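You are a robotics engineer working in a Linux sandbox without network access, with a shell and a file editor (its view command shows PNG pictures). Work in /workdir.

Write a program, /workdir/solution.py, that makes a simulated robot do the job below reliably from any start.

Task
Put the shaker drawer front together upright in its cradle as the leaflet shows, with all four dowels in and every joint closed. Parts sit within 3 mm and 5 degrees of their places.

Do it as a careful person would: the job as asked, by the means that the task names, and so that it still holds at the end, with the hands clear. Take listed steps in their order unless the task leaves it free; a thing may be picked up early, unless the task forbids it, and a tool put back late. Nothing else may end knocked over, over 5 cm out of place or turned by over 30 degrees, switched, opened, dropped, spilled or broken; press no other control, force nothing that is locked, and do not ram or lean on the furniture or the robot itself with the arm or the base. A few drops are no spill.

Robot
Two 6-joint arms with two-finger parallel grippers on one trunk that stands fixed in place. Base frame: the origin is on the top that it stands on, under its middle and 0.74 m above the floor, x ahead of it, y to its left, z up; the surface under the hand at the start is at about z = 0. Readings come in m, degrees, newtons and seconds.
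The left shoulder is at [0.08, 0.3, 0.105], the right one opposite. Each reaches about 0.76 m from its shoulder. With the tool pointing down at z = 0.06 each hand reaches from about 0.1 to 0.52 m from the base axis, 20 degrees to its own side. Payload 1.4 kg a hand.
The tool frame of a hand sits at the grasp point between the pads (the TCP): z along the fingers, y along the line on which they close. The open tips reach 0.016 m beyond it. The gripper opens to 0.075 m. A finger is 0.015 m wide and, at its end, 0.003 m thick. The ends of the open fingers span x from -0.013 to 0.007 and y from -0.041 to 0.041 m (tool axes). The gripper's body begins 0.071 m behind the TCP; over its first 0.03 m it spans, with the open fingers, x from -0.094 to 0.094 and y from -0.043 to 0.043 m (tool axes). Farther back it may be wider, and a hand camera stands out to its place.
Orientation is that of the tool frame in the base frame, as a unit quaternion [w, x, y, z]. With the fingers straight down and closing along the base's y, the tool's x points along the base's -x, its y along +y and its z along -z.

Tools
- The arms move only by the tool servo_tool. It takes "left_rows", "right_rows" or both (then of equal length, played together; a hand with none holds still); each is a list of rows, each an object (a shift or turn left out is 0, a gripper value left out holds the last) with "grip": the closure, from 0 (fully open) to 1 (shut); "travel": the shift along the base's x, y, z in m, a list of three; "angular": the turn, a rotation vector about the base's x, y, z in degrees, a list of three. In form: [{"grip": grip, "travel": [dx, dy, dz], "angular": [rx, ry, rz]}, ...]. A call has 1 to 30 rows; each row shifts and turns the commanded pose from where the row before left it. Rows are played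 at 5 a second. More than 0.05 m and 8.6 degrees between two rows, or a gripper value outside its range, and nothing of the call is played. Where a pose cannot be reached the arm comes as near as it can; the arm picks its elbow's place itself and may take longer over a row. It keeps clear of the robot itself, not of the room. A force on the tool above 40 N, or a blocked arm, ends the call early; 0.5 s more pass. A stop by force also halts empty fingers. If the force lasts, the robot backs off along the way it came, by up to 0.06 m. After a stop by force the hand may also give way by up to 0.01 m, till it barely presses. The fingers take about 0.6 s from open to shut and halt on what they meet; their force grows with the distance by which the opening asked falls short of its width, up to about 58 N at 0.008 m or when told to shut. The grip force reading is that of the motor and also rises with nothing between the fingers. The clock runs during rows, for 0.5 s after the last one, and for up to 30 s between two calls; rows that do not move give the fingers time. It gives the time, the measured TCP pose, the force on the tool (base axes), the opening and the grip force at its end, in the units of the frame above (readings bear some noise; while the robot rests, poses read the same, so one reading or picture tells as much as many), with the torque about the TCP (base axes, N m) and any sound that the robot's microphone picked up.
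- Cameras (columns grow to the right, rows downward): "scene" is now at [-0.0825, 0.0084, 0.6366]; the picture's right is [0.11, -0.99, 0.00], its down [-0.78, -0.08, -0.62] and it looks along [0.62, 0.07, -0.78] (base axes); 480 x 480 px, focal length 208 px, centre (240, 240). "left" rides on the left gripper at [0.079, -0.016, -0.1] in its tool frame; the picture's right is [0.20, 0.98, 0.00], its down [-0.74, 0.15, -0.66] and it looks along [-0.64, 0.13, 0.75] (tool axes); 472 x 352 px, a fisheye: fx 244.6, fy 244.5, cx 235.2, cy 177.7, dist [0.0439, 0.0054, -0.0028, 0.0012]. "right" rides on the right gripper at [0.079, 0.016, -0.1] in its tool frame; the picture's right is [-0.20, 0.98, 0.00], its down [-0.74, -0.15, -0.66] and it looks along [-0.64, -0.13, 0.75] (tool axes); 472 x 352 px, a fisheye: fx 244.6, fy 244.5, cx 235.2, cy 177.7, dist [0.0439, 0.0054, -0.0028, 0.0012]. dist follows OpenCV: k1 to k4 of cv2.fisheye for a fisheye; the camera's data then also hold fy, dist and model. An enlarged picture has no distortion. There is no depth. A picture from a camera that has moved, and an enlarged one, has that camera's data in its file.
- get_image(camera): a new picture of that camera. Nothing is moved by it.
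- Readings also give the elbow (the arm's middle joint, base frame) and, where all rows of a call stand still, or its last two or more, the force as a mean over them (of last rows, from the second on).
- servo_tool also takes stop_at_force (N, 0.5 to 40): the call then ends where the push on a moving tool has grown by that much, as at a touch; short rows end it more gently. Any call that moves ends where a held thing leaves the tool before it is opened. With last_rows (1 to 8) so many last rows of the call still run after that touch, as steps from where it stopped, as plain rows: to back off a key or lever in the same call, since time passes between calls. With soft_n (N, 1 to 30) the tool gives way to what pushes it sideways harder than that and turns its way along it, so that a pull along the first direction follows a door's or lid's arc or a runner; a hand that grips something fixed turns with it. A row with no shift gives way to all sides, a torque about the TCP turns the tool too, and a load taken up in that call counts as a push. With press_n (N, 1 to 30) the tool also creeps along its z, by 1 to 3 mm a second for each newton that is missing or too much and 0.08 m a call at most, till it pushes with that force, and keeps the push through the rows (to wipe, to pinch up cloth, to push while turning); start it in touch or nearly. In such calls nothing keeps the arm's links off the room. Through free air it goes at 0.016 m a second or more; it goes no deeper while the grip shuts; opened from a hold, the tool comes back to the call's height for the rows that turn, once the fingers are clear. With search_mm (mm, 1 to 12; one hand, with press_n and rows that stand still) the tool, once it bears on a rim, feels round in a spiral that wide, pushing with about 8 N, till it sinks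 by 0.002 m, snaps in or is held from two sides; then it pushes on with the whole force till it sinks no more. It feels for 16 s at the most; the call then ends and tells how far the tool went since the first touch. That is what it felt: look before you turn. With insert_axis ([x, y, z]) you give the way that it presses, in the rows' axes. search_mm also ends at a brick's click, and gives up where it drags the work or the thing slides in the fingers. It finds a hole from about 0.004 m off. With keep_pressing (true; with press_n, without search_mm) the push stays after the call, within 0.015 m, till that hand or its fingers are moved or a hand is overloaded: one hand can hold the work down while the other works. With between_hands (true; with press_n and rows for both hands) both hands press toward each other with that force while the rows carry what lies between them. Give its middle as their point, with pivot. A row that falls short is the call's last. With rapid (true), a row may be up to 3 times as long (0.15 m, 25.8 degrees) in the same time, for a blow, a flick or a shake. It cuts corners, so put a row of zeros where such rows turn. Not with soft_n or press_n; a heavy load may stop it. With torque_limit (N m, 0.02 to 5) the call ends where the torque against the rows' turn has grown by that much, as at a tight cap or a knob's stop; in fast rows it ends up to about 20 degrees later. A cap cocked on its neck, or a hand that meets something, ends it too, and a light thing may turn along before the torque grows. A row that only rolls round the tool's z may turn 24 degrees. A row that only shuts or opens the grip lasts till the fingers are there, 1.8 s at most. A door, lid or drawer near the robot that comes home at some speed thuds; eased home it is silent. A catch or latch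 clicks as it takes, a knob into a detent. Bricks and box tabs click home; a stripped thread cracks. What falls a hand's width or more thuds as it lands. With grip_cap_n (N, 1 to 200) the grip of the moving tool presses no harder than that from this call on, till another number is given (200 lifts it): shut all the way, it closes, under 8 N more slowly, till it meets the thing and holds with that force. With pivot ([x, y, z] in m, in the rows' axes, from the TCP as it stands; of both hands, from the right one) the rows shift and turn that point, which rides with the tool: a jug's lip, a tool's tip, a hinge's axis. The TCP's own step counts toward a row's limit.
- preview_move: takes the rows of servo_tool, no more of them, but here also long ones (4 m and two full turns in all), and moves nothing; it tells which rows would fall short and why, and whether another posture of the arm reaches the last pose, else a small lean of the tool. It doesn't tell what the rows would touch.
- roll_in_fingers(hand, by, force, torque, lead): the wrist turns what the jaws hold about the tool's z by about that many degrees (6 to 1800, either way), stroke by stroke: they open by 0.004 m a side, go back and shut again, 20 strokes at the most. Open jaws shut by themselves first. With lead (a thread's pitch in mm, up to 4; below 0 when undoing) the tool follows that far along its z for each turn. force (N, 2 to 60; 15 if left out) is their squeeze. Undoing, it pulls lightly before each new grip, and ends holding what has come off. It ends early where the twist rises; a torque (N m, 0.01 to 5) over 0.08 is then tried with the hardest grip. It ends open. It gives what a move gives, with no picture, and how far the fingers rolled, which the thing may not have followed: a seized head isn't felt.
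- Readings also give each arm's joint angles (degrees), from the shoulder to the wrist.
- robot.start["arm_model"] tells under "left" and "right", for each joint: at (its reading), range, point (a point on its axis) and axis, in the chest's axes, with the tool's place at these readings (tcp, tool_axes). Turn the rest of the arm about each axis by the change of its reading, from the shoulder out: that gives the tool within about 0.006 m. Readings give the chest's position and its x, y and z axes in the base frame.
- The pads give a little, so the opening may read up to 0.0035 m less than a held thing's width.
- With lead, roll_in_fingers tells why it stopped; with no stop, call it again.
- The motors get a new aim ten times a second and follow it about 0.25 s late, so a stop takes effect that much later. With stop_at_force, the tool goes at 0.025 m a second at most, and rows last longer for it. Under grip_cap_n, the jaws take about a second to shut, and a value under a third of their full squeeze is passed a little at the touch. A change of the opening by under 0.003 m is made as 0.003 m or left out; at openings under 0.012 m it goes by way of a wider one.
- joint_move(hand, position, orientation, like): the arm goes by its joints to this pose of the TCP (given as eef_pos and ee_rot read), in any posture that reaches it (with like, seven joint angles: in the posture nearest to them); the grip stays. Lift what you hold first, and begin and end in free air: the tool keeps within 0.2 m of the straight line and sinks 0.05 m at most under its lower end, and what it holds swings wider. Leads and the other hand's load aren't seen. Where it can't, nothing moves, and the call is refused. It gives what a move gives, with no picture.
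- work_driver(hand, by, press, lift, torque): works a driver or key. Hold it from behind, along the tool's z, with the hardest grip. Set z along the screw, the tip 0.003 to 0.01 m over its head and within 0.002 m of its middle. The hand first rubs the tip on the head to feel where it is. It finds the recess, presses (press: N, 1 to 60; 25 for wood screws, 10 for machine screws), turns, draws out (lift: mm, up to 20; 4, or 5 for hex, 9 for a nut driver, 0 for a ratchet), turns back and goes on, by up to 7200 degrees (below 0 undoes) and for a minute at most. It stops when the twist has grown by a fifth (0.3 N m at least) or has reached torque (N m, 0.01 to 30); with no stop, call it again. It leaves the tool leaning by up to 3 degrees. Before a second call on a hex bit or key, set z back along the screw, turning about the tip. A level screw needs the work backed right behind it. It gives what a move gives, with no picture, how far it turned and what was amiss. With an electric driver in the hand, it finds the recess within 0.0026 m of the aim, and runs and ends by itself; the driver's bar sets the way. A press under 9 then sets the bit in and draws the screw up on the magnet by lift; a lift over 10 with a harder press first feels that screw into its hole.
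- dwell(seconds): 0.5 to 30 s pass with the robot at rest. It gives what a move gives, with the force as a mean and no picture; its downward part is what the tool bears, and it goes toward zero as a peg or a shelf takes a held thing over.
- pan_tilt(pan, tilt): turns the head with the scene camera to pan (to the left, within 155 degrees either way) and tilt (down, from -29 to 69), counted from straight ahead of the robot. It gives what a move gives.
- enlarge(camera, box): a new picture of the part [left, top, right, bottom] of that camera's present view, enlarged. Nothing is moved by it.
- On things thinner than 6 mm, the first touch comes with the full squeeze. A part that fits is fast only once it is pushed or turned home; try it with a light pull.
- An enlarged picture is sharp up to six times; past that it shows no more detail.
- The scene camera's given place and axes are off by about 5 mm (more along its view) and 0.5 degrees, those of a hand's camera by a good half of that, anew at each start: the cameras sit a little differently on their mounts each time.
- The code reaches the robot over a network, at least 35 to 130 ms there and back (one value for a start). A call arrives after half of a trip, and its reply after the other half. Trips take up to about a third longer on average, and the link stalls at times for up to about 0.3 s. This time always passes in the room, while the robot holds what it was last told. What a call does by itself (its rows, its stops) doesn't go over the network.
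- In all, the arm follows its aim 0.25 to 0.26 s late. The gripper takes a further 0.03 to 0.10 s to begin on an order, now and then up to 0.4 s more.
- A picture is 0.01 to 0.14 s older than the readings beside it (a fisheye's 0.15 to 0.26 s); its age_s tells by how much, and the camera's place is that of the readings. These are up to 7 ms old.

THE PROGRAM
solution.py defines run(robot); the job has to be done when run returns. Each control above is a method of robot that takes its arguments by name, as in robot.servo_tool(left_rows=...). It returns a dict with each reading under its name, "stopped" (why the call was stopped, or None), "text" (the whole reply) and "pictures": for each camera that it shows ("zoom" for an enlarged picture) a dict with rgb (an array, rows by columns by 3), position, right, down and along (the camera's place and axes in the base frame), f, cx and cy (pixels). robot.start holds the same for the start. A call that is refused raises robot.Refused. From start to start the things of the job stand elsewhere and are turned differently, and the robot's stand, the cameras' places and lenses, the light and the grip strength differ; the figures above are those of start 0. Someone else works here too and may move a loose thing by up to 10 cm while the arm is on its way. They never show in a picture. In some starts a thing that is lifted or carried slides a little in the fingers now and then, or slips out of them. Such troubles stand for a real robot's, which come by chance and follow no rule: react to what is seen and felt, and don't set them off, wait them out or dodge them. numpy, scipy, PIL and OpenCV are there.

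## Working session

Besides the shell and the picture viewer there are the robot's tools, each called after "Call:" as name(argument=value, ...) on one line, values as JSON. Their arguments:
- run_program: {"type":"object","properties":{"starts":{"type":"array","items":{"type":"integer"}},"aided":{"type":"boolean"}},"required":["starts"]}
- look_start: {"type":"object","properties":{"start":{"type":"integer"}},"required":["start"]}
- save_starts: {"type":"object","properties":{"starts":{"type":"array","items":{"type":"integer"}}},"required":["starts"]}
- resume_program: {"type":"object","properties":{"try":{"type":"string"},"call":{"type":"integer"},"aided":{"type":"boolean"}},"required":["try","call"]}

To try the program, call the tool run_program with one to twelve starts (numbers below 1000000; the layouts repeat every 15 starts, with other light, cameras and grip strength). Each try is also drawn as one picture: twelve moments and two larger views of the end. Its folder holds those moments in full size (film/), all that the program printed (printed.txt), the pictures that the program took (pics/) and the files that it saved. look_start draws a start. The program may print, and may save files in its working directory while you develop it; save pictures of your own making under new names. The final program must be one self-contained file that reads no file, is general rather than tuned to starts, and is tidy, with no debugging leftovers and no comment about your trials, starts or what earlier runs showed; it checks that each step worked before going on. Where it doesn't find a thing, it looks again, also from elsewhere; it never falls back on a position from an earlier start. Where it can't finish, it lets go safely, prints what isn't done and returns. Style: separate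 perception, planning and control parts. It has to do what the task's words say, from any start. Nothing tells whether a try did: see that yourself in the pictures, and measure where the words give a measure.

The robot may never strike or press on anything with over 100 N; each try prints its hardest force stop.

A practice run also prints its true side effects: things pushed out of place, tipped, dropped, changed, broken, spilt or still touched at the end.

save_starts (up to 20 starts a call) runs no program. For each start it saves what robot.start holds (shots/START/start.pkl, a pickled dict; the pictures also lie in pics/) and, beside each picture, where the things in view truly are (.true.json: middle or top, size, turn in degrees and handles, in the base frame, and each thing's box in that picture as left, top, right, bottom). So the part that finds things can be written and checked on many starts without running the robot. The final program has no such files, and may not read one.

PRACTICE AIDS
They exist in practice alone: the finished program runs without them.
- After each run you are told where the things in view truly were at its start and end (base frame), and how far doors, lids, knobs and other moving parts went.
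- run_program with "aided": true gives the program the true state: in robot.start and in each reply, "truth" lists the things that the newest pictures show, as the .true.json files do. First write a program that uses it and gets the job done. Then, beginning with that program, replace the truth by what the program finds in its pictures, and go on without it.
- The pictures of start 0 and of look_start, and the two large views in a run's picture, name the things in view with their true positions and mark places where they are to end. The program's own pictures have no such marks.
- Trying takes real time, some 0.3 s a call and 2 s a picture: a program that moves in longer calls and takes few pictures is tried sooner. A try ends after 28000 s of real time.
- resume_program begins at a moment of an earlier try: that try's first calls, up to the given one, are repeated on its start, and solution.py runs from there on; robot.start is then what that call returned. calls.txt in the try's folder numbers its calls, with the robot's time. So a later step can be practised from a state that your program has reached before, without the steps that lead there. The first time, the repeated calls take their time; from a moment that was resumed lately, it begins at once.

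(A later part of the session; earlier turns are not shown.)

View /workdir/view/a.jpg

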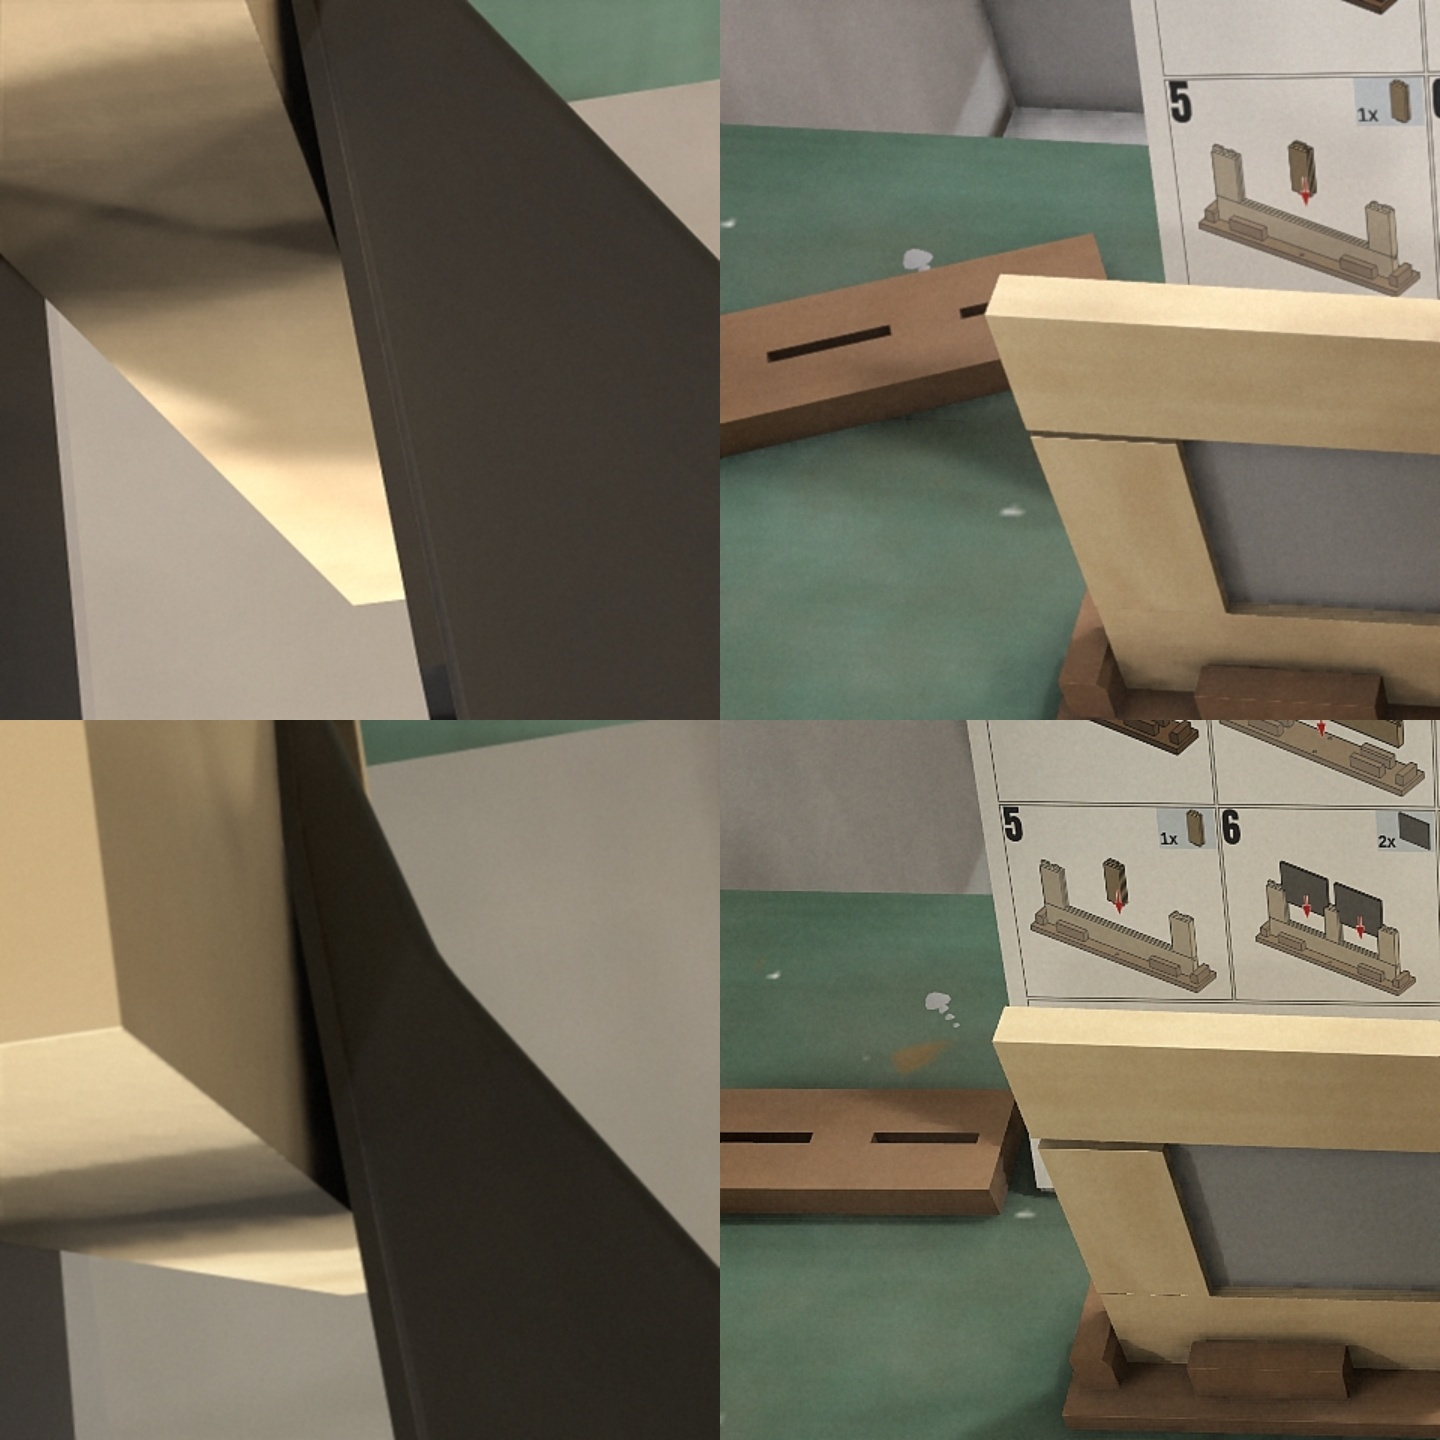

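```bash
cd /workdir && wc -l src/*.py && cat src/a_geometry.py src/b_edges.py
```

```text
   334 src/a_geometry.py
   371 src/b_edges.py
   105 src/c_search.py
   276 src/d_world.py
   157 src/e_space.py
   173 src/f2_planner.py
   168 src/f_plans.py
   176 src/g_arms.py
   126 src/h_eyes.py
   329 src/i_job.py
  2215 total
"""Assembles a shaker drawer front upright in its cradle.

The file has four parts: geometry (poses, part drawings, arm kinematics), perception (finding and
measuring parts in pictures), planning (grasps and free paths) and control (moves and job steps).
"""
import contextlib
import copy
import itertools
import math

import cv2
import numpy as np
from scipy import ndimage
from scipy.spatial import ConvexHull, cKDTree
from scipy.spatial.transform import Rotation

MM = 0.001
DEG = math.pi / 180
HANDS = ("left", "right")
UP = np.array([0.0, 0.0, 1.0])


# ======================================================================================
# Geometry: poses
# ======================================================================================

def unit(v):
    return v / np.linalg.norm(v, axis=-1, keepdims=True)


def rotation(vector):
    x, y, z = vector
    angle = math.sqrt(x * x + y * y + z * z)
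    if angle < 1e-12:
        return np.eye(3)
    k = np.array([[0, -z, y], [z, 0, -x], [-y, x, 0]]) / angle
    return np.eye(3) + math.sin(angle) * k + (1 - math.cos(angle)) * (k @ k)


def rotation_vector(R):
    return Rotation.from_matrix(R).as_rotvec()


def pose(R=None, p=None):
    T = np.eye(4)
    if R is not None:
        T[:3, :3] = R
    if p is not None:
        T[:3, 3] = p
    return T


def shift(x=0.0, y=0.0, z=0.0):
    return pose(None, (x, y, z))


def turn(x=0.0, y=0.0, z=0.0):
    return pose(rotation((x, y, z)))


def inverse(T):
    return pose(T[:3, :3].T, -T[:3, :3].T @ T[:3, 3])


def transform(T, points):
    return np.asarray(points) @ T[:3, :3].T + T[:3, 3]


def placed(poses, points):
    """The points as each of several poses carries them."""
    return points @ poses[:, :3, :3].transpose(0, 2, 1) + poses[:, None, :3, 3]


def nudged(T, step):
    """T moved by a (shift, rotation vector) step that is given in its own axes."""
    return T @ pose(rotation(step[3:]), step[:3])


def step_between(A, B):
    """The step for which nudged(A, step) is B."""
    D = inverse(A) @ B
    return np.r_[D[:3, 3], rotation_vector(D[:3, :3])]


def blend(A, B, share):
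    return nudged(A, step_between(A, B) * share)


def heading(T):
    return math.atan2(T[1, 0], T[0, 0])


def lean(T):
    """Angle between the z axis of T and the vertical."""
    return math.acos(min(1.0, max(-1.0, T[2, 2])))


def flat_pose(x, y, yaw, z=0.0):
    return shift(x, y, z) @ turn(z=yaw)


# ======================================================================================
# Geometry: solids and the drawings of the parts (drawn in mm, kept in m)
# ======================================================================================

class Solid:
    """A convex piece of one material: its corners, face planes and edges."""

    def __init__(self, corners, material):
        corners = np.asarray(corners, float)
        hull = ConvexHull(corners)
        _, first, face_of = np.unique(np.round(hull.equations * [1, 1, 1, 100], 4) + 0.0, axis=0,
                                      return_index=True, return_inverse=True)
        self.material = material
        self.corners = corners[hull.vertices]
        self.triangles = corners[hull.simplices]
        self.planes = hull.equations[first]
        ends, normals = [], []
        for i, (triangle, neighbours) in enumerate(zip(hull.simplices, hull.neighbors)):
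            for k, j in enumerate(neighbours):
                if j > i and face_of[i] != face_of[j]:
                    ends.append(corners[np.delete(triangle, k)])
                    normals.append([hull.equations[i, :3], hull.equations[j, :3]])
        self.edges = np.array(ends)
        self.edge_normals = np.array(normals)
        self.centre = (self.corners.min(0) + self.corners.max(0)) / 2
        self.half = self.corners.max(0) - self.centre
        self.radius = np.linalg.norm(self.corners - self.centre, axis=1).max()


class Shape:
    """Convex solids, the rims of the holes that are bored in them, and by how much their edges are rounded."""

    def __init__(self, solids, rims=(), rounding=0.0):
        self.solids, self.rounding = solids, rounding
        self.corners = np.vstack([s.corners for s in solids])
        self.low, self.high = self.corners.min(0), self.corners.max(0)
        self.material = solids[0].material
        self.edges = np.concatenate([s.edges for s in solids] + [r[0] for r in rims])
        self.edge_normals = np.concatenate([s.edge_normals for s in solids] + [r[1] for r in rims])
        self.is_rim = np.arange(len(self.edges)) >= sum(len(s.edges) for s in solids)
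        self.is_short = np.linalg.norm(self.edges[:, 0] - self.edges[:, 1], axis=1) < 3 * MM
        self._skins = {}

    def skin(self, spacing):
        """Points all over the surface, about `spacing` apart."""
        if spacing not in self._skins:
            points = [self.corners]
            for a, b, c in np.concatenate([s.triangles for s in self.solids]):
                n = math.ceil(2 * max(np.linalg.norm(v) for v in (b - a, c - a, c - b)) / spacing)
                u, v = np.array([(i, j) for i in range(n + 1) for j in range(n + 1 - i)]).T[..., None] / n
                points.append(a + u * (b - a) + v * (c - a))
            points = np.vstack(points)
            tree, taken, kept = cKDTree(points), np.zeros(len(points), bool), []
            for i, point in enumerate(points):
                if not taken[i]:
                    kept.append(point)
                    taken[tree.query_ball_point(point, 0.75 * spacing)] = True
            self._skins[spacing] = np.array(kept)
        return self._skins[spacing]


def box_corners(xs, ys, zs):
    return np.array(list(itertools.product(xs, ys, zs)), float) * MM


def box(xs, ys, zs, material):
    return Solid(box_corners(xs, ys, zs), material)


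def loft(material, *layers):
    """The convex solid through rectangular layers, each given as (xs, ys, zs)."""
    return Solid(np.vstack([box_corners(*layer) for layer in layers]), material)


def ring(x, y, z, radius, count=20):
    a = np.arange(count) * 2 * math.pi / count
    return np.c_[x + radius * np.cos(a), y + radius * np.sin(a), np.full(count, z)] * MM


def hole_rim(x, z, facing, groove=0.0):
    points = ring(x, 0, z, 5.06, 24)
    edges = np.stack([points, np.roll(points, -1, 0)], 1)
    edges = edges[np.abs(edges.mean(1)[:, 1]) > groove * MM]
    inward = unit(np.array([x, 0, z]) * MM - edges.mean(1))
    return edges, np.stack([np.tile([0, 0, facing], (len(edges), 1)), inward], 1)


def tenon(x0, x1, end):
    return loft("wood", ((x0, x1), (-2.9, 2.9), (end * 45, end * 52)),
                ((x0 + 0.9, x1 - 0.9), (-2.0, 2.0), (end * 53,)))


SIDES = (-1, 1)
CRADLE_FLOOR = 11.8


def draw_cradle():
    solids = [box((-215, 215), (-40, 40), (0, CRADLE_FLOOR), "brown")]
    for e in SIDES:
        solids += [loft("brown", ((e * 85, e * 155), (f * 9.9, f * 27.8), (CRADLE_FLOOR, 29.6)),
                        ((e * 85, e * 155), (f * 12.9, f * 27.8), (33.6,))) for f in SIDES]
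        solids.append(loft("brown", ((e * 190.8, e * 208.8), (-25, 25), (CRADLE_FLOOR, 29.6)),
                           ((e * 193.8, e * 208.8), (-25, 25), (33.6,))))
    return Shape(solids)


def draw_rail():
    lips = [box((-190, 190), (f * 3.3, f * 9.5), (16, 25), "wood") for f in SIDES]
    return Shape([box((-190, 190), (-9.5, 9.5), (-25, 16), "wood")] + lips,
                 [hole_rim(e * 165, 25, 1, groove=3.6) for e in SIDES])


def draw_stile():
    lips = [box((16, 25), (f * 3.3, f * 9.5), (-45, 45), "wood") for f in SIDES]
    tenons = [tenon(x0, x1, e) for e in SIDES for x0, x1 in ((-25, -7.5), (7.5, 15.5))]
    return Shape([box((-25, 16), (-9.5, 9.5), (-45, 45), "wood")] + lips + tenons,
                 [hole_rim(0, e * 45, e) for e in SIDES])


def draw_muntin():
    lips = [box((e * 11, e * 20), (f * 3.3, f * 9.5), (-45, 45), "wood") for e in SIDES for f in SIDES]
    return Shape([box((-11, 11), (-9.5, 9.5), (-45, 45), "wood")] + lips + [tenon(-10.3, 10.3, e) for e in SIDES])


def draw_finger(side):
    """One finger, with its pad on y = 0."""
    knee = [(3.2, 0, -16), (3.2, 7.1, -16), (-30, 0, -16), (-28, 6, -16)]
    tip = [(3.2, 0, 10.5), (2.8, 2.6, 10.8), (-8, 0, 10.5), (-8, 2.6, 10.8)]
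    root = [(4.5, 2.5, -52), (5, 22.5, -52), (-58, 2, -52), (-58, 22.5, -52)]
    return Shape([Solid(np.array(corners) * [1, side, 1] * MM, "robot") for corners in (tip + knee, knee + root)]
                 + [loft("robot", ((-62, 5), (side * 2.5, side * 22.5), (-52,)),
                         ((-92, 8), (side * 4, side * 24), (-60, -75)))])


CRADLE, RAIL, STILE, MUNTIN = draw_cradle(), draw_rail(), draw_stile(), draw_muntin()
PANEL = Shape([box((-68.3, 68.3), (-2.9, 2.9), (-53, 53), "panel")], rounding=0.8 * MM)
DOWEL = Shape([Solid(np.vstack([ring(0, 0, e * z, r) for e in SIDES for z, r in ((16.95, 4.76), (19.05, 3.3))]),
                     "dowel")])
STILE_HOLDER = Shape([box((-125, 125), (-35, 35), (0, 19), "brown")])
PANEL_HOLDER = Shape([box((-80, 80), (-65, 65), (0, 25), "brown")])
DOWEL_HOLDER = Shape([box((-80, 80), (-30, 30), (0, 19), "brown")])
LEAFLET = Shape([box((-210, 210), (-1, 1), (-151, 151), "paper")])
FINGERS = {side: draw_finger(side) for side in SIDES}
PALM = Shape([box((-94, 14), (-46, 46), (-95, -71), "robot"), box((-76, -12), (-32, 32), (-200, -95), "robot")])


# ======================================================================================
# Geometry: the kinematics of an arm
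# ======================================================================================

def about(axis, angles):
    """Rotation matrices about the x (0), y (1) or z (2) axis for an array of angles."""
    R = np.zeros(np.shape(angles) + (3, 3))
    i, j = (axis + 1) % 3, (axis + 2) % 3
    R[..., axis, axis] = 1
    R[..., i, i] = R[..., j, j] = np.cos(angles)
    R[..., j, i] = np.sin(angles)
    R[..., i, j] = -R[..., j, i]
    return R


class Chain:
    """Closed-form kinematics. The joints are swing, shoulder, elbow, wrist pitch, wrist yaw and roll."""

    def __init__(self, model, chest):
        points, at = np.array(model["point"]) + chest, np.radians(model["at"])
        roll_axis = unit(np.array(model["axis"][6]))
        wrist = points[6] + roll_axis * ((points[5] - points[6]) @ roll_axis)
        forearm = points[4] - points[3]
        self.base = np.r_[points[0][:2], points[1][2]]
        self.shoulder_offset = np.linalg.norm(points[1] - self.base)
        self.lengths = np.linalg.norm([points[3] - points[1], forearm, wrist - points[4]], axis=1)
        self.elbow_kink = at[1] + at[3] - math.acos(unit(forearm)[2])
        self.tool = np.array(model["tool_axes"]) @ (np.array(model["tcp"]) + chest - wrist) * [1, 0, 1]
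        limits = np.radians(model["range"])[[0, 1, 3, 4, 5, 6]]
        limits[0] = np.array([-1, 1]) * np.abs(limits[0]).min()
        limits[4] -= limits[4].mean()
        self.low, self.high = limits.T

    def joints_at(self, q):
        """Places of the shoulder, the elbow and the two wrist joints."""
        pitch = np.stack([q[..., 1], q[..., 1] + q[..., 2] - self.elbow_kink, q[..., 1:4].sum(-1)], -1)
        start = np.zeros(q.shape[:-1] + (1,))
        out = np.concatenate([start, self.lengths * np.sin(pitch)], -1).cumsum(-1) + self.shoulder_offset
        up = np.concatenate([start, self.lengths * np.cos(pitch)], -1).cumsum(-1)
        return self.base + np.stack([out * np.cos(q[..., :1]), out * np.sin(q[..., :1]), up], -1)

    def forward(self, q):
        R = about(2, q[..., 0]) @ about(1, q[..., 1:4].sum(-1)) @ about(0, -q[..., 4]) @ about(2, q[..., 5])
        T = np.zeros(q.shape[:-1] + (4, 4))
        T[..., :3, :3], T[..., :3, 3], T[..., 3, 3] = R, self.joints_at(q)[..., 3, :] + R @ self.tool, 1
        return T

    def solve(self, T):
        """Joint angles for tool poses; their margin is negative where a pose is out of reach."""
        R = T[..., :3, :3]
        wrist = T[..., :3, 3] - R @ self.tool - self.base
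        swing = np.arctan2(wrist[..., 1], wrist[..., 0])
        local = about(2, -swing) @ R
        pitch = np.arctan2(local[..., 0, 2], local[..., 2, 2]) % (2 * math.pi)
        yaw = np.arcsin(np.clip(local[..., 1, 2], -1, 1))
        roll = np.arctan2(local[..., 1, 0], local[..., 1, 1])
        upper, fore, link = self.lengths
        out = np.hypot(wrist[..., 0], wrist[..., 1]) - self.shoulder_offset - link * np.sin(pitch)
        up = wrist[..., 2] - link * np.cos(pitch)
        cosine = (out ** 2 + up ** 2 - upper ** 2 - fore ** 2) / (2 * upper * fore)
        bend = np.arccos(np.clip(cosine, -1, 1))
        shoulder = np.arctan2(out, up) - np.arctan2(fore * np.sin(bend), upper + fore * np.cos(bend))
        elbow = bend + self.elbow_kink
        return np.stack([swing, shoulder, elbow, pitch - shoulder - elbow, yaw, roll], -1)

    def jacobian(self, q):
        """Steps of the tool, in its own axes, per radian of each joint."""
        T = self.forward(q)
        return np.array([step_between(T, moved) for moved in self.forward(q + 1e-5 * np.eye(6))]).T / 1e-5

    def weight_torques(self, q):
        """About how hard the arm's own weight turns each joint, in N m."""
        postures = q + 1e-4 * np.vstack([np.zeros(6), np.eye(6)])
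        gripper = self.forward(postures)[:, 2] @ [-0.035, 0.0, -0.1, 1.0]
        energy = self.joints_at(postures)[..., 2] @ [0.0, 10.0, 8.0, 4.0] + 7.0 * gripper
        return (energy[0] - energy[1:]) / 1e-4

    def force_torques(self, q, force, point=(0.0, 0.0, 0.0)):
        """How hard a force, in the world's axes, on a point of the tool turns each joint, in N m."""
        work = (self.forward(q + 1e-4 * np.vstack([np.zeros(6), np.eye(6)]))[:, :3] @ np.r_[point, 1.0]) @ force
        return (work[1:] - work[0]) / 1e-4

    def margin(self, q):
        """Angle left to the nearest joint limit or to a stretched or locked posture."""
        room = np.minimum(q - self.low, self.high - q).min(-1)
        room = np.minimum(room, (q[..., 2] - self.elbow_kink - 12 * DEG) / 2)
        return np.minimum(room, 80 * DEG - np.abs(q[..., 4]))
from a_geometry import *
# ======================================================================================
# Perception: pictures, and fitting the drawings to the edges in them
# ======================================================================================

# A tint is log red/green, log blue/green and, with little weight, log brightness. These are the
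# tints of each material's upright and level faces, less that of the table.
TINTS = {"table": ((0.0, 0.0, -0.08), (0.0, 0.0, 0.0)),
         "wood": ((0.28, -0.17, 0.0), (0.21, -0.05, 0.12)),
         "brown": ((0.38, -0.18, -0.14), (0.38, -0.13, -0.03)),
< truncated lines 357-456 >
...(to_centre @ to_centre - (along @ to_centre) ** 2 < solid.radius ** 2)
            if not len(near):
                continue
            slope = along[near] @ solid.planes[:, :3].T
            slope[np.abs(slope) < 1e-12] = 1e-12
            reach = -(solid.planes[:, :3] @ start + solid.planes[:, 3]) / slope
            entering = np.where(slope < 0, reach, -np.inf)
            face, enter = entering.argmax(1), entering.max(1)
            hit = (enter < np.where(slope > 0, reach, np.inf).min(1)) & (enter > 0) & (enter < distance[near])
            rays = near[hit]
            distance[rays], material[rays], owner[rays] = enter[hit], MATERIALS.index(solid.material), index
            normal[rays] = solid.planes[face[hit], :3] @ T[:3, :3].T
    return distance, material, normal, owner


class Outline:
    """Points on those edges of a body that a picture should show, and the change of tint across each."""

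    def __init__(self, picture, body, scene, spacing=7.0, gap=2.5):
        self.picture, self.body = picture, body
        eye = picture.frame.T[:3, 3]
        points, tangents, edge, share = self._spread(body.shape, transform(inverse(body.T), eye), spacing)
        self.points, self.tangents, self.edge, self.share = points, tangents, edge, share
        self.contrast, self.trust = np.zeros((len(points), 3)), np.ones(len(points))
        self.is_clear = np.zeros(len(points), bool)
        pixels, normals = self.in_picture()
        inside = picture.contains(pixels, 4.0) & (self.local()[:, 2] > 0.02)
        self._keep(inside)
        pixels, normals = pixels[inside], normals[inside]
        if not len(pixels):
            return
        offsets = np.array([-gap, -0.3, 0.0, 0.3, gap])
        probes = pixels[:, None] + offsets[:, None] * normals[:, None]
        rays = picture.rays(probes.reshape(-1, 2))
        distance, material, surface, _ = (a.reshape((len(pixels), 5) + a.shape[1:]) for a in cast(eye, rays, scene))
        hits = rays.reshape(-1, 5, 3) * distance[..., None]

        def same_face(i, j):
            return ((material[:, i] == material[:, j]) & ((surface[:, i] * surface[:, j]).sum(1) > 0.9)
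                    & (np.abs(((hits[:, i] - hits[:, j]) * surface[:, i]).sum(1)) < 0.5 * MM))

        seen = distance[:, 2] > np.linalg.norm(self.local(), axis=1) - 0.3 * MM
        distinct = ~same_face(1, 3) | body.shape.is_rim[self.edge]
        is_round = material == MATERIALS.index("dowel")
        alone = ((same_face(0, 1) | is_round[:, :2].all(1)) & (same_face(3, 4) | is_round[:, 3:].all(1)))
        boundary = (material[:, 1] != material[:, 3]) & (material[:, 0] == material[:, 1]) & (material[:, 3] == material[:, 4])
        tints = TINT_TABLE[material, (surface[..., 2] > 0.6).astype(int)]
        self.contrast = (tints[:, 3] - tints[:, 1]) * (material[:, 3] != material[:, 1])[:, None]
        self.trust = np.where(alone, 1.0, 0.15)
        self.is_clear = (np.linalg.norm(self.contrast, axis=1) > CLEAR_CUT) & (material != ROOM).all(1)
        unscreened = (material != ROBOT).all(1) | ((body.shape.material == "robot") & boundary)
        self._keep(seen & distinct & (alone | boundary) & unscreened)

    def _spread(self, shape, eye, spacing):
        ends, normals = shape.edges, shape.edge_normals
        facing = np.einsum("ekj,ej->ek", normals, eye - ends.mean(1)) > 0
        sharp = (((normals[:, 0] * normals[:, 1]).sum(1) < 0.82)
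                 & (shape.rounding * self.picture.focal[0] < 2 * np.linalg.norm(eye - ends.mean(1), axis=1)))
        wanted = np.where(shape.is_rim, facing[:, 0], (facing[:, 0] != facing[:, 1]) | (facing.all(1) & sharp))
        edge = np.flatnonzero(wanted)
        a, b = ends[edge, 0], ends[edge, 1]
        span = np.arccos(np.clip((unit(a - eye) * unit(b - eye)).sum(1), -1, 1)) * self.picture.focal[0]
        counts = np.where(span > 1.0, np.clip(np.maximum(span / spacing, np.minimum(span / 3, 4)), 1, 300), 0).astype(int)
        share = np.concatenate([(np.arange(n) + 0.5) / n for n in counts] + [[]])
        edge = np.repeat(edge, counts)
        a, b = ends[edge, 0], ends[edge, 1]
        return a + share[:, None] * (b - a), unit(b - a), edge, share

    def _keep(self, mask):
        for name in ("points", "tangents", "edge", "share", "contrast", "trust", "is_clear"):
            setattr(self, name, getattr(self, name)[mask])

    def local(self):
        return transform(inverse(self.picture.frame.T) @ self.body.T, self.points)

    def in_picture(self):
        """Where the points fall in the picture, and the edge normals there."""
        relative = inverse(self.picture.frame.T) @ self.body.T
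        local = transform(relative, self.points)
        pixels = self.picture.pixels(local)
        along = self.picture.pixels(local + 1e-4 * self.tangents @ relative[:3, :3].T) - pixels
        return pixels, unit(np.c_[-along[:, 1], along[:, 0]] + 1e-12)

    def match(self, reach):
        """Looks across each point, up to `reach` pixels away, for the edge that it stands for."""
        pixels, normals = self.in_picture()
        self.normals, self.found, self.weight = normals, pixels, np.zeros(len(pixels))
        if not len(pixels):
            return
        stride, blur = (0.5, 0.6) if reach < 7 else (1.0, 1.2)
        offsets = np.arange(-math.ceil(reach / stride) - 3, math.ceil(reach / stride) + 4) * stride
        sideways = np.c_[normals[:, 1], -normals[:, 0]][:, None] * 1.5
        line = pixels[:, None] + offsets[:, None] * normals[:, None]
        profile = sum(self.picture.colours(line + k * sideways, blur) for k in (-1, 0, 1)) / 3
        before, after = profile[:, :-4], profile[:, 4:]
        offsets = offsets[2:-2]
        strength = np.linalg.norm(after - before, axis=2)
        size = np.linalg.norm(self.contrast, axis=1, keepdims=True)
        agreement = ((tint_of(after) - tint_of(before)) * self.contrast[:, None]).sum(2) / np.maximum(size, CLEAR_CUT) ** 2
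        relative = strength / (np.linalg.norm(after + before, axis=2) / 2 + 40)
        merit = np.where(size > CLEAR_CUT, np.clip(agreement / 0.35, 0, 1), 0.6 * np.clip(relative / 0.09, 0, 1) * (reach < 7))
        peak = np.zeros_like(strength, bool)
        peak[:, 1:-1] = (strength[:, 1:-1] >= strength[:, :-2]) & (strength[:, 1:-1] > strength[:, 2:])
        merit = merit * peak * (relative > 0.025) * self.picture.contains(line[:, 2:-2], 1.5)
        best = (merit * np.sqrt(relative) * np.exp(-0.5 * (offsets / (0.7 * reach)) ** 2))[:, 1:-1].argmax(1) + 1
        rows = np.arange(len(pixels))
        left, middle, right = (strength[rows, best + k] for k in (-1, 0, 1))
        vertex = np.clip(0.5 * (left - right) / np.minimum(left - 2 * middle + right, -1e-6), -0.5, 0.5)
        self.found = pixels + (offsets[best] + vertex * stride)[:, None] * normals
        self.weight = np.where(merit[rows, best] > 0.25, merit[rows, best], 0.0) * (self.trust if reach < 7 else 1.0)

    def merits(self, poses):
        """Roughly how many of the points lie on an edge of the picture with the body in each of these poses."""
        picture = self.picture
        gap = max(2.5, 1.2 * MM * picture.focal[0] / np.median(np.linalg.norm(self.local(), axis=1)))
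        pixels, across = picture.project(placed(poses, self.points)), gap * self.in_picture()[1]
        before, after = (picture.colours(pixels + e * across, round(gap / 1.6)) for e in SIDES)
        size = np.maximum(np.linalg.norm(self.contrast, axis=1), CLEAR_CUT)
        agreement = ((tint_of(after) - tint_of(before)) * self.contrast).sum(2) / size ** 2
        relative = np.linalg.norm(after - before, axis=2) / (np.linalg.norm(after + before, axis=2) / 2 + 40)
        merit = np.where(self.is_clear, np.clip(agreement / 0.7, -1, 1), 0.5 * np.clip(relative / 0.15, 0, 1))
        return (merit * picture.contains(pixels)).sum(1)

    def misses(self):
        return ((self.picture.pixels(self.local()) - self.found) * self.normals).sum(1)

    def slopes(self):
        """How the misses change with a step of the camera's frame and of the body's frame."""
        local = self.local()
        base = self.picture.pixels(local)
        gradient = np.stack([((self.picture.pixels(local + 1e-6 * axis) - base) * self.normals).sum(1) / 1e-6
                             for axis in np.eye(3)], 1)
        in_frame = gradient @ (inverse(self.picture.frame.T) @ self.body.frame.T)[:3, :3]
        on_frame = transform(self.body.offset, self.points)
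        return -np.c_[gradient, np.cross(local, gradient)], np.c_[in_frame, np.cross(on_frame, in_frame)]

    def variances(self):
        """Variance of each miss. The points of one edge share the drawing's error, so they count less."""
        group = np.where(self.body.shape.is_short[self.edge], 0, self.edge + 1)
        fellows = np.bincount(group)[group]
        drawing = 0.1 * MM * self.picture.focal[0] / np.linalg.norm(self.local(), axis=1)
        return 0.4 ** 2 + 0.5 * fellows * (0.25 ** 2 + drawing ** 2)

    def hits(self):
        """Which points have an edge of the picture right under them."""
        return (self.weight > 0) & (np.abs(self.misses()) < 1.2)


def spread(shifts, turns):
    """Covariance of a pose from standard deviations in mm and degrees, along and about its own axes."""
    return np.diag(np.r_[np.broadcast_to(shifts, 3) * MM, np.broadcast_to(turns, 3) * DEG] ** 2)


def carried(T):
    """Matrix that turns a step of one frame into the step of a frame that rides on it at T."""
    Rt = T[:3, :3].T
    return np.block([[Rt, Rt @ np.cross(np.eye(3), T[:3, 3]).T], [np.zeros((3, 3)), Rt]])


class Tie:
    """The belief that a frame stands at `expected`, in the axes of the frame `base` or of the world."""

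    def __init__(self, frame, covariance, base=None, expected=None):
        self.frame, self.base, self.information = frame, base, np.linalg.inv(covariance)
        self.expected = self.actual() if expected is None else expected

    def actual(self):
        return self.frame.T if self.base is None else inverse(self.base.T) @ self.frame.T


class Fit:
    """Moves the tied frames until the outlines of the bodies lie on the edges in the pictures."""

    def __init__(self, views, scene, ties):
        self.views, self.scene, self.ties = views, scene, ties
        self.frames = list(dict.fromkeys(tie.frame for tie in ties))
        self.outlines, self.information = [], None

    def run(self, reaches=(14, 8, 5, 3, 2)):
        for reach in reaches:
            outlines = (Outline(picture, body, self.scene) for picture, bodies in self.views for body in bodies)
            self.outlines = [outline for outline in outlines if len(outline.points)]
            for outline in self.outlines:
                outline.match(reach)
            for _ in range(3):
                self._improve(max(reach / 2.5, 0.8))
        return self

    def _columns(self, count, *slopes):
        J = np.zeros((count, 6 * len(self.frames)))
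        for frame, slope in slopes:
            if frame in self.frames:
                first = 6 * self.frames.index(frame)
                J[:, first:first + 6] += slope
        return J

    def _improve(self, tolerance):
        H, g = 0.0, 0.0
        for tie in self.ties:
            J = self._columns(6, (tie.frame, np.eye(6)), (tie.base, -carried(tie.actual())))
            H = H + J.T @ tie.information @ J
            g = g - J.T @ tie.information @ step_between(tie.expected, tie.actual())
        for outline in self.outlines:
            misses = outline.misses()
            weight = outline.weight / (1 + (misses / tolerance) ** 2) ** 2 / outline.variances()
            J = self._columns(len(misses), *zip((outline.picture.frame, outline.body.frame), outline.slopes()))
            H, g = H + J.T @ (J * weight[:, None]), g - J.T @ (weight * misses)
        self.information = H
        for frame, step in zip(self.frames, np.linalg.solve(H, g).reshape(-1, 6)):
            frame.T = nudged(frame.T, step)

    def covariance(self, frame, base=None):
        """Uncertainty of a frame, in the world or as seen from another frame."""
        relative = frame.T if base is None else inverse(base.T) @ frame.T
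        J = self._columns(6, (frame, np.eye(6)), (base, -carried(relative)))
        return J @ np.linalg.solve(self.information, J.T)

    def support(self, body=None, picture=None):
        """The share of the clear-cut edge points that were found, and their number."""
        hits = [o.hits()[o.is_clear] for o in self.outlines if body in (None, o.body) and picture in (None, o.picture)]
        hits = np.concatenate(hits + [[]])
        return hits.sum() / (len(hits) + 1), len(hits)

    def evidence(self):
        """Edge points that were found, less those that were not."""
        return sum((o.trust * np.where(o.hits(), np.minimum(o.weight / o.trust / 0.6, 1.0), -0.7)).sum()
                   for o in self.outlines)


def best_shift(picture, bodies, scene, reach):
    """The bodies' middle in the picture, and the shift in pixels that lays their outlines best on its edges."""
    pixels, normals, contrast = np.zeros((0, 2)), np.zeros((0, 2)), np.zeros((0, 3))
    for outline in (Outline(picture, body, scene) for body in bodies):
        if len(outline.points):
            pixels, normals, contrast = (np.vstack([old, new[outline.is_clear]]) for old, new in zip(
                (pixels, normals, contrast), outline.in_picture() + (outline.contrast,)))
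    if len(pixels) < 8:
        return picture.centre, np.zeros(2)
    steps = np.arange(-reach, reach + 1, 2.0)
    shifts = np.stack(np.meshgrid(steps, steps), -1).reshape(-1, 2)
    at, across = pixels[:, None] + shifts, 3 * normals[:, None]
    change = tint_of(picture.colours(at + across, 2.0)) - tint_of(picture.colours(at - across, 2.0))
    agreement = (change * contrast[:, None]).sum(2) / (contrast ** 2).sum(1)[:, None]
    merit = (np.clip(agreement, -0.7, 0.7) * picture.contains(at)).mean(0)
    return pixels.mean(0), shifts[(merit - 0.03 * (shifts ** 2).sum(1) / reach ** 2).argmax()]


def mosaic(wide, tiles, scale):
    """One picture, `scale` times the size of the wide one, with the enlarged tiles pasted in."""
    data = dict(wide, f=wide["f"] * scale, cx=wide["cx"] * scale, cy=wide["cy"] * scale)
    data["rgb"] = cv2.resize(np.asarray(wide["rgb"]), None, fx=scale, fy=scale, interpolation=cv2.INTER_CUBIC)
    for tile in tiles:
        k = data["f"] / tile["f"]
        placing = np.array([[k, 0, data["cx"] - 0.5 - k * (tile["cx"] - 0.5)],
                            [0, k, data["cy"] - 0.5 - k * (tile["cy"] - 0.5)]])
        pasted = data["rgb"].copy()
        cv2.warpAffine(np.asarray(tile["rgb"]), placing, pasted.shape[1::-1], pasted, cv2.INTER_LINEAR,
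                       cv2.BORDER_TRANSPARENT)
        covered = (pasted != data["rgb"]).any(2)
        exposure = data["rgb"][covered].mean(0) / pasted[covered].mean(0)
        data["rgb"][covered] = np.minimum(pasted[covered] * exposure + 0.5, 255)
    return data
```

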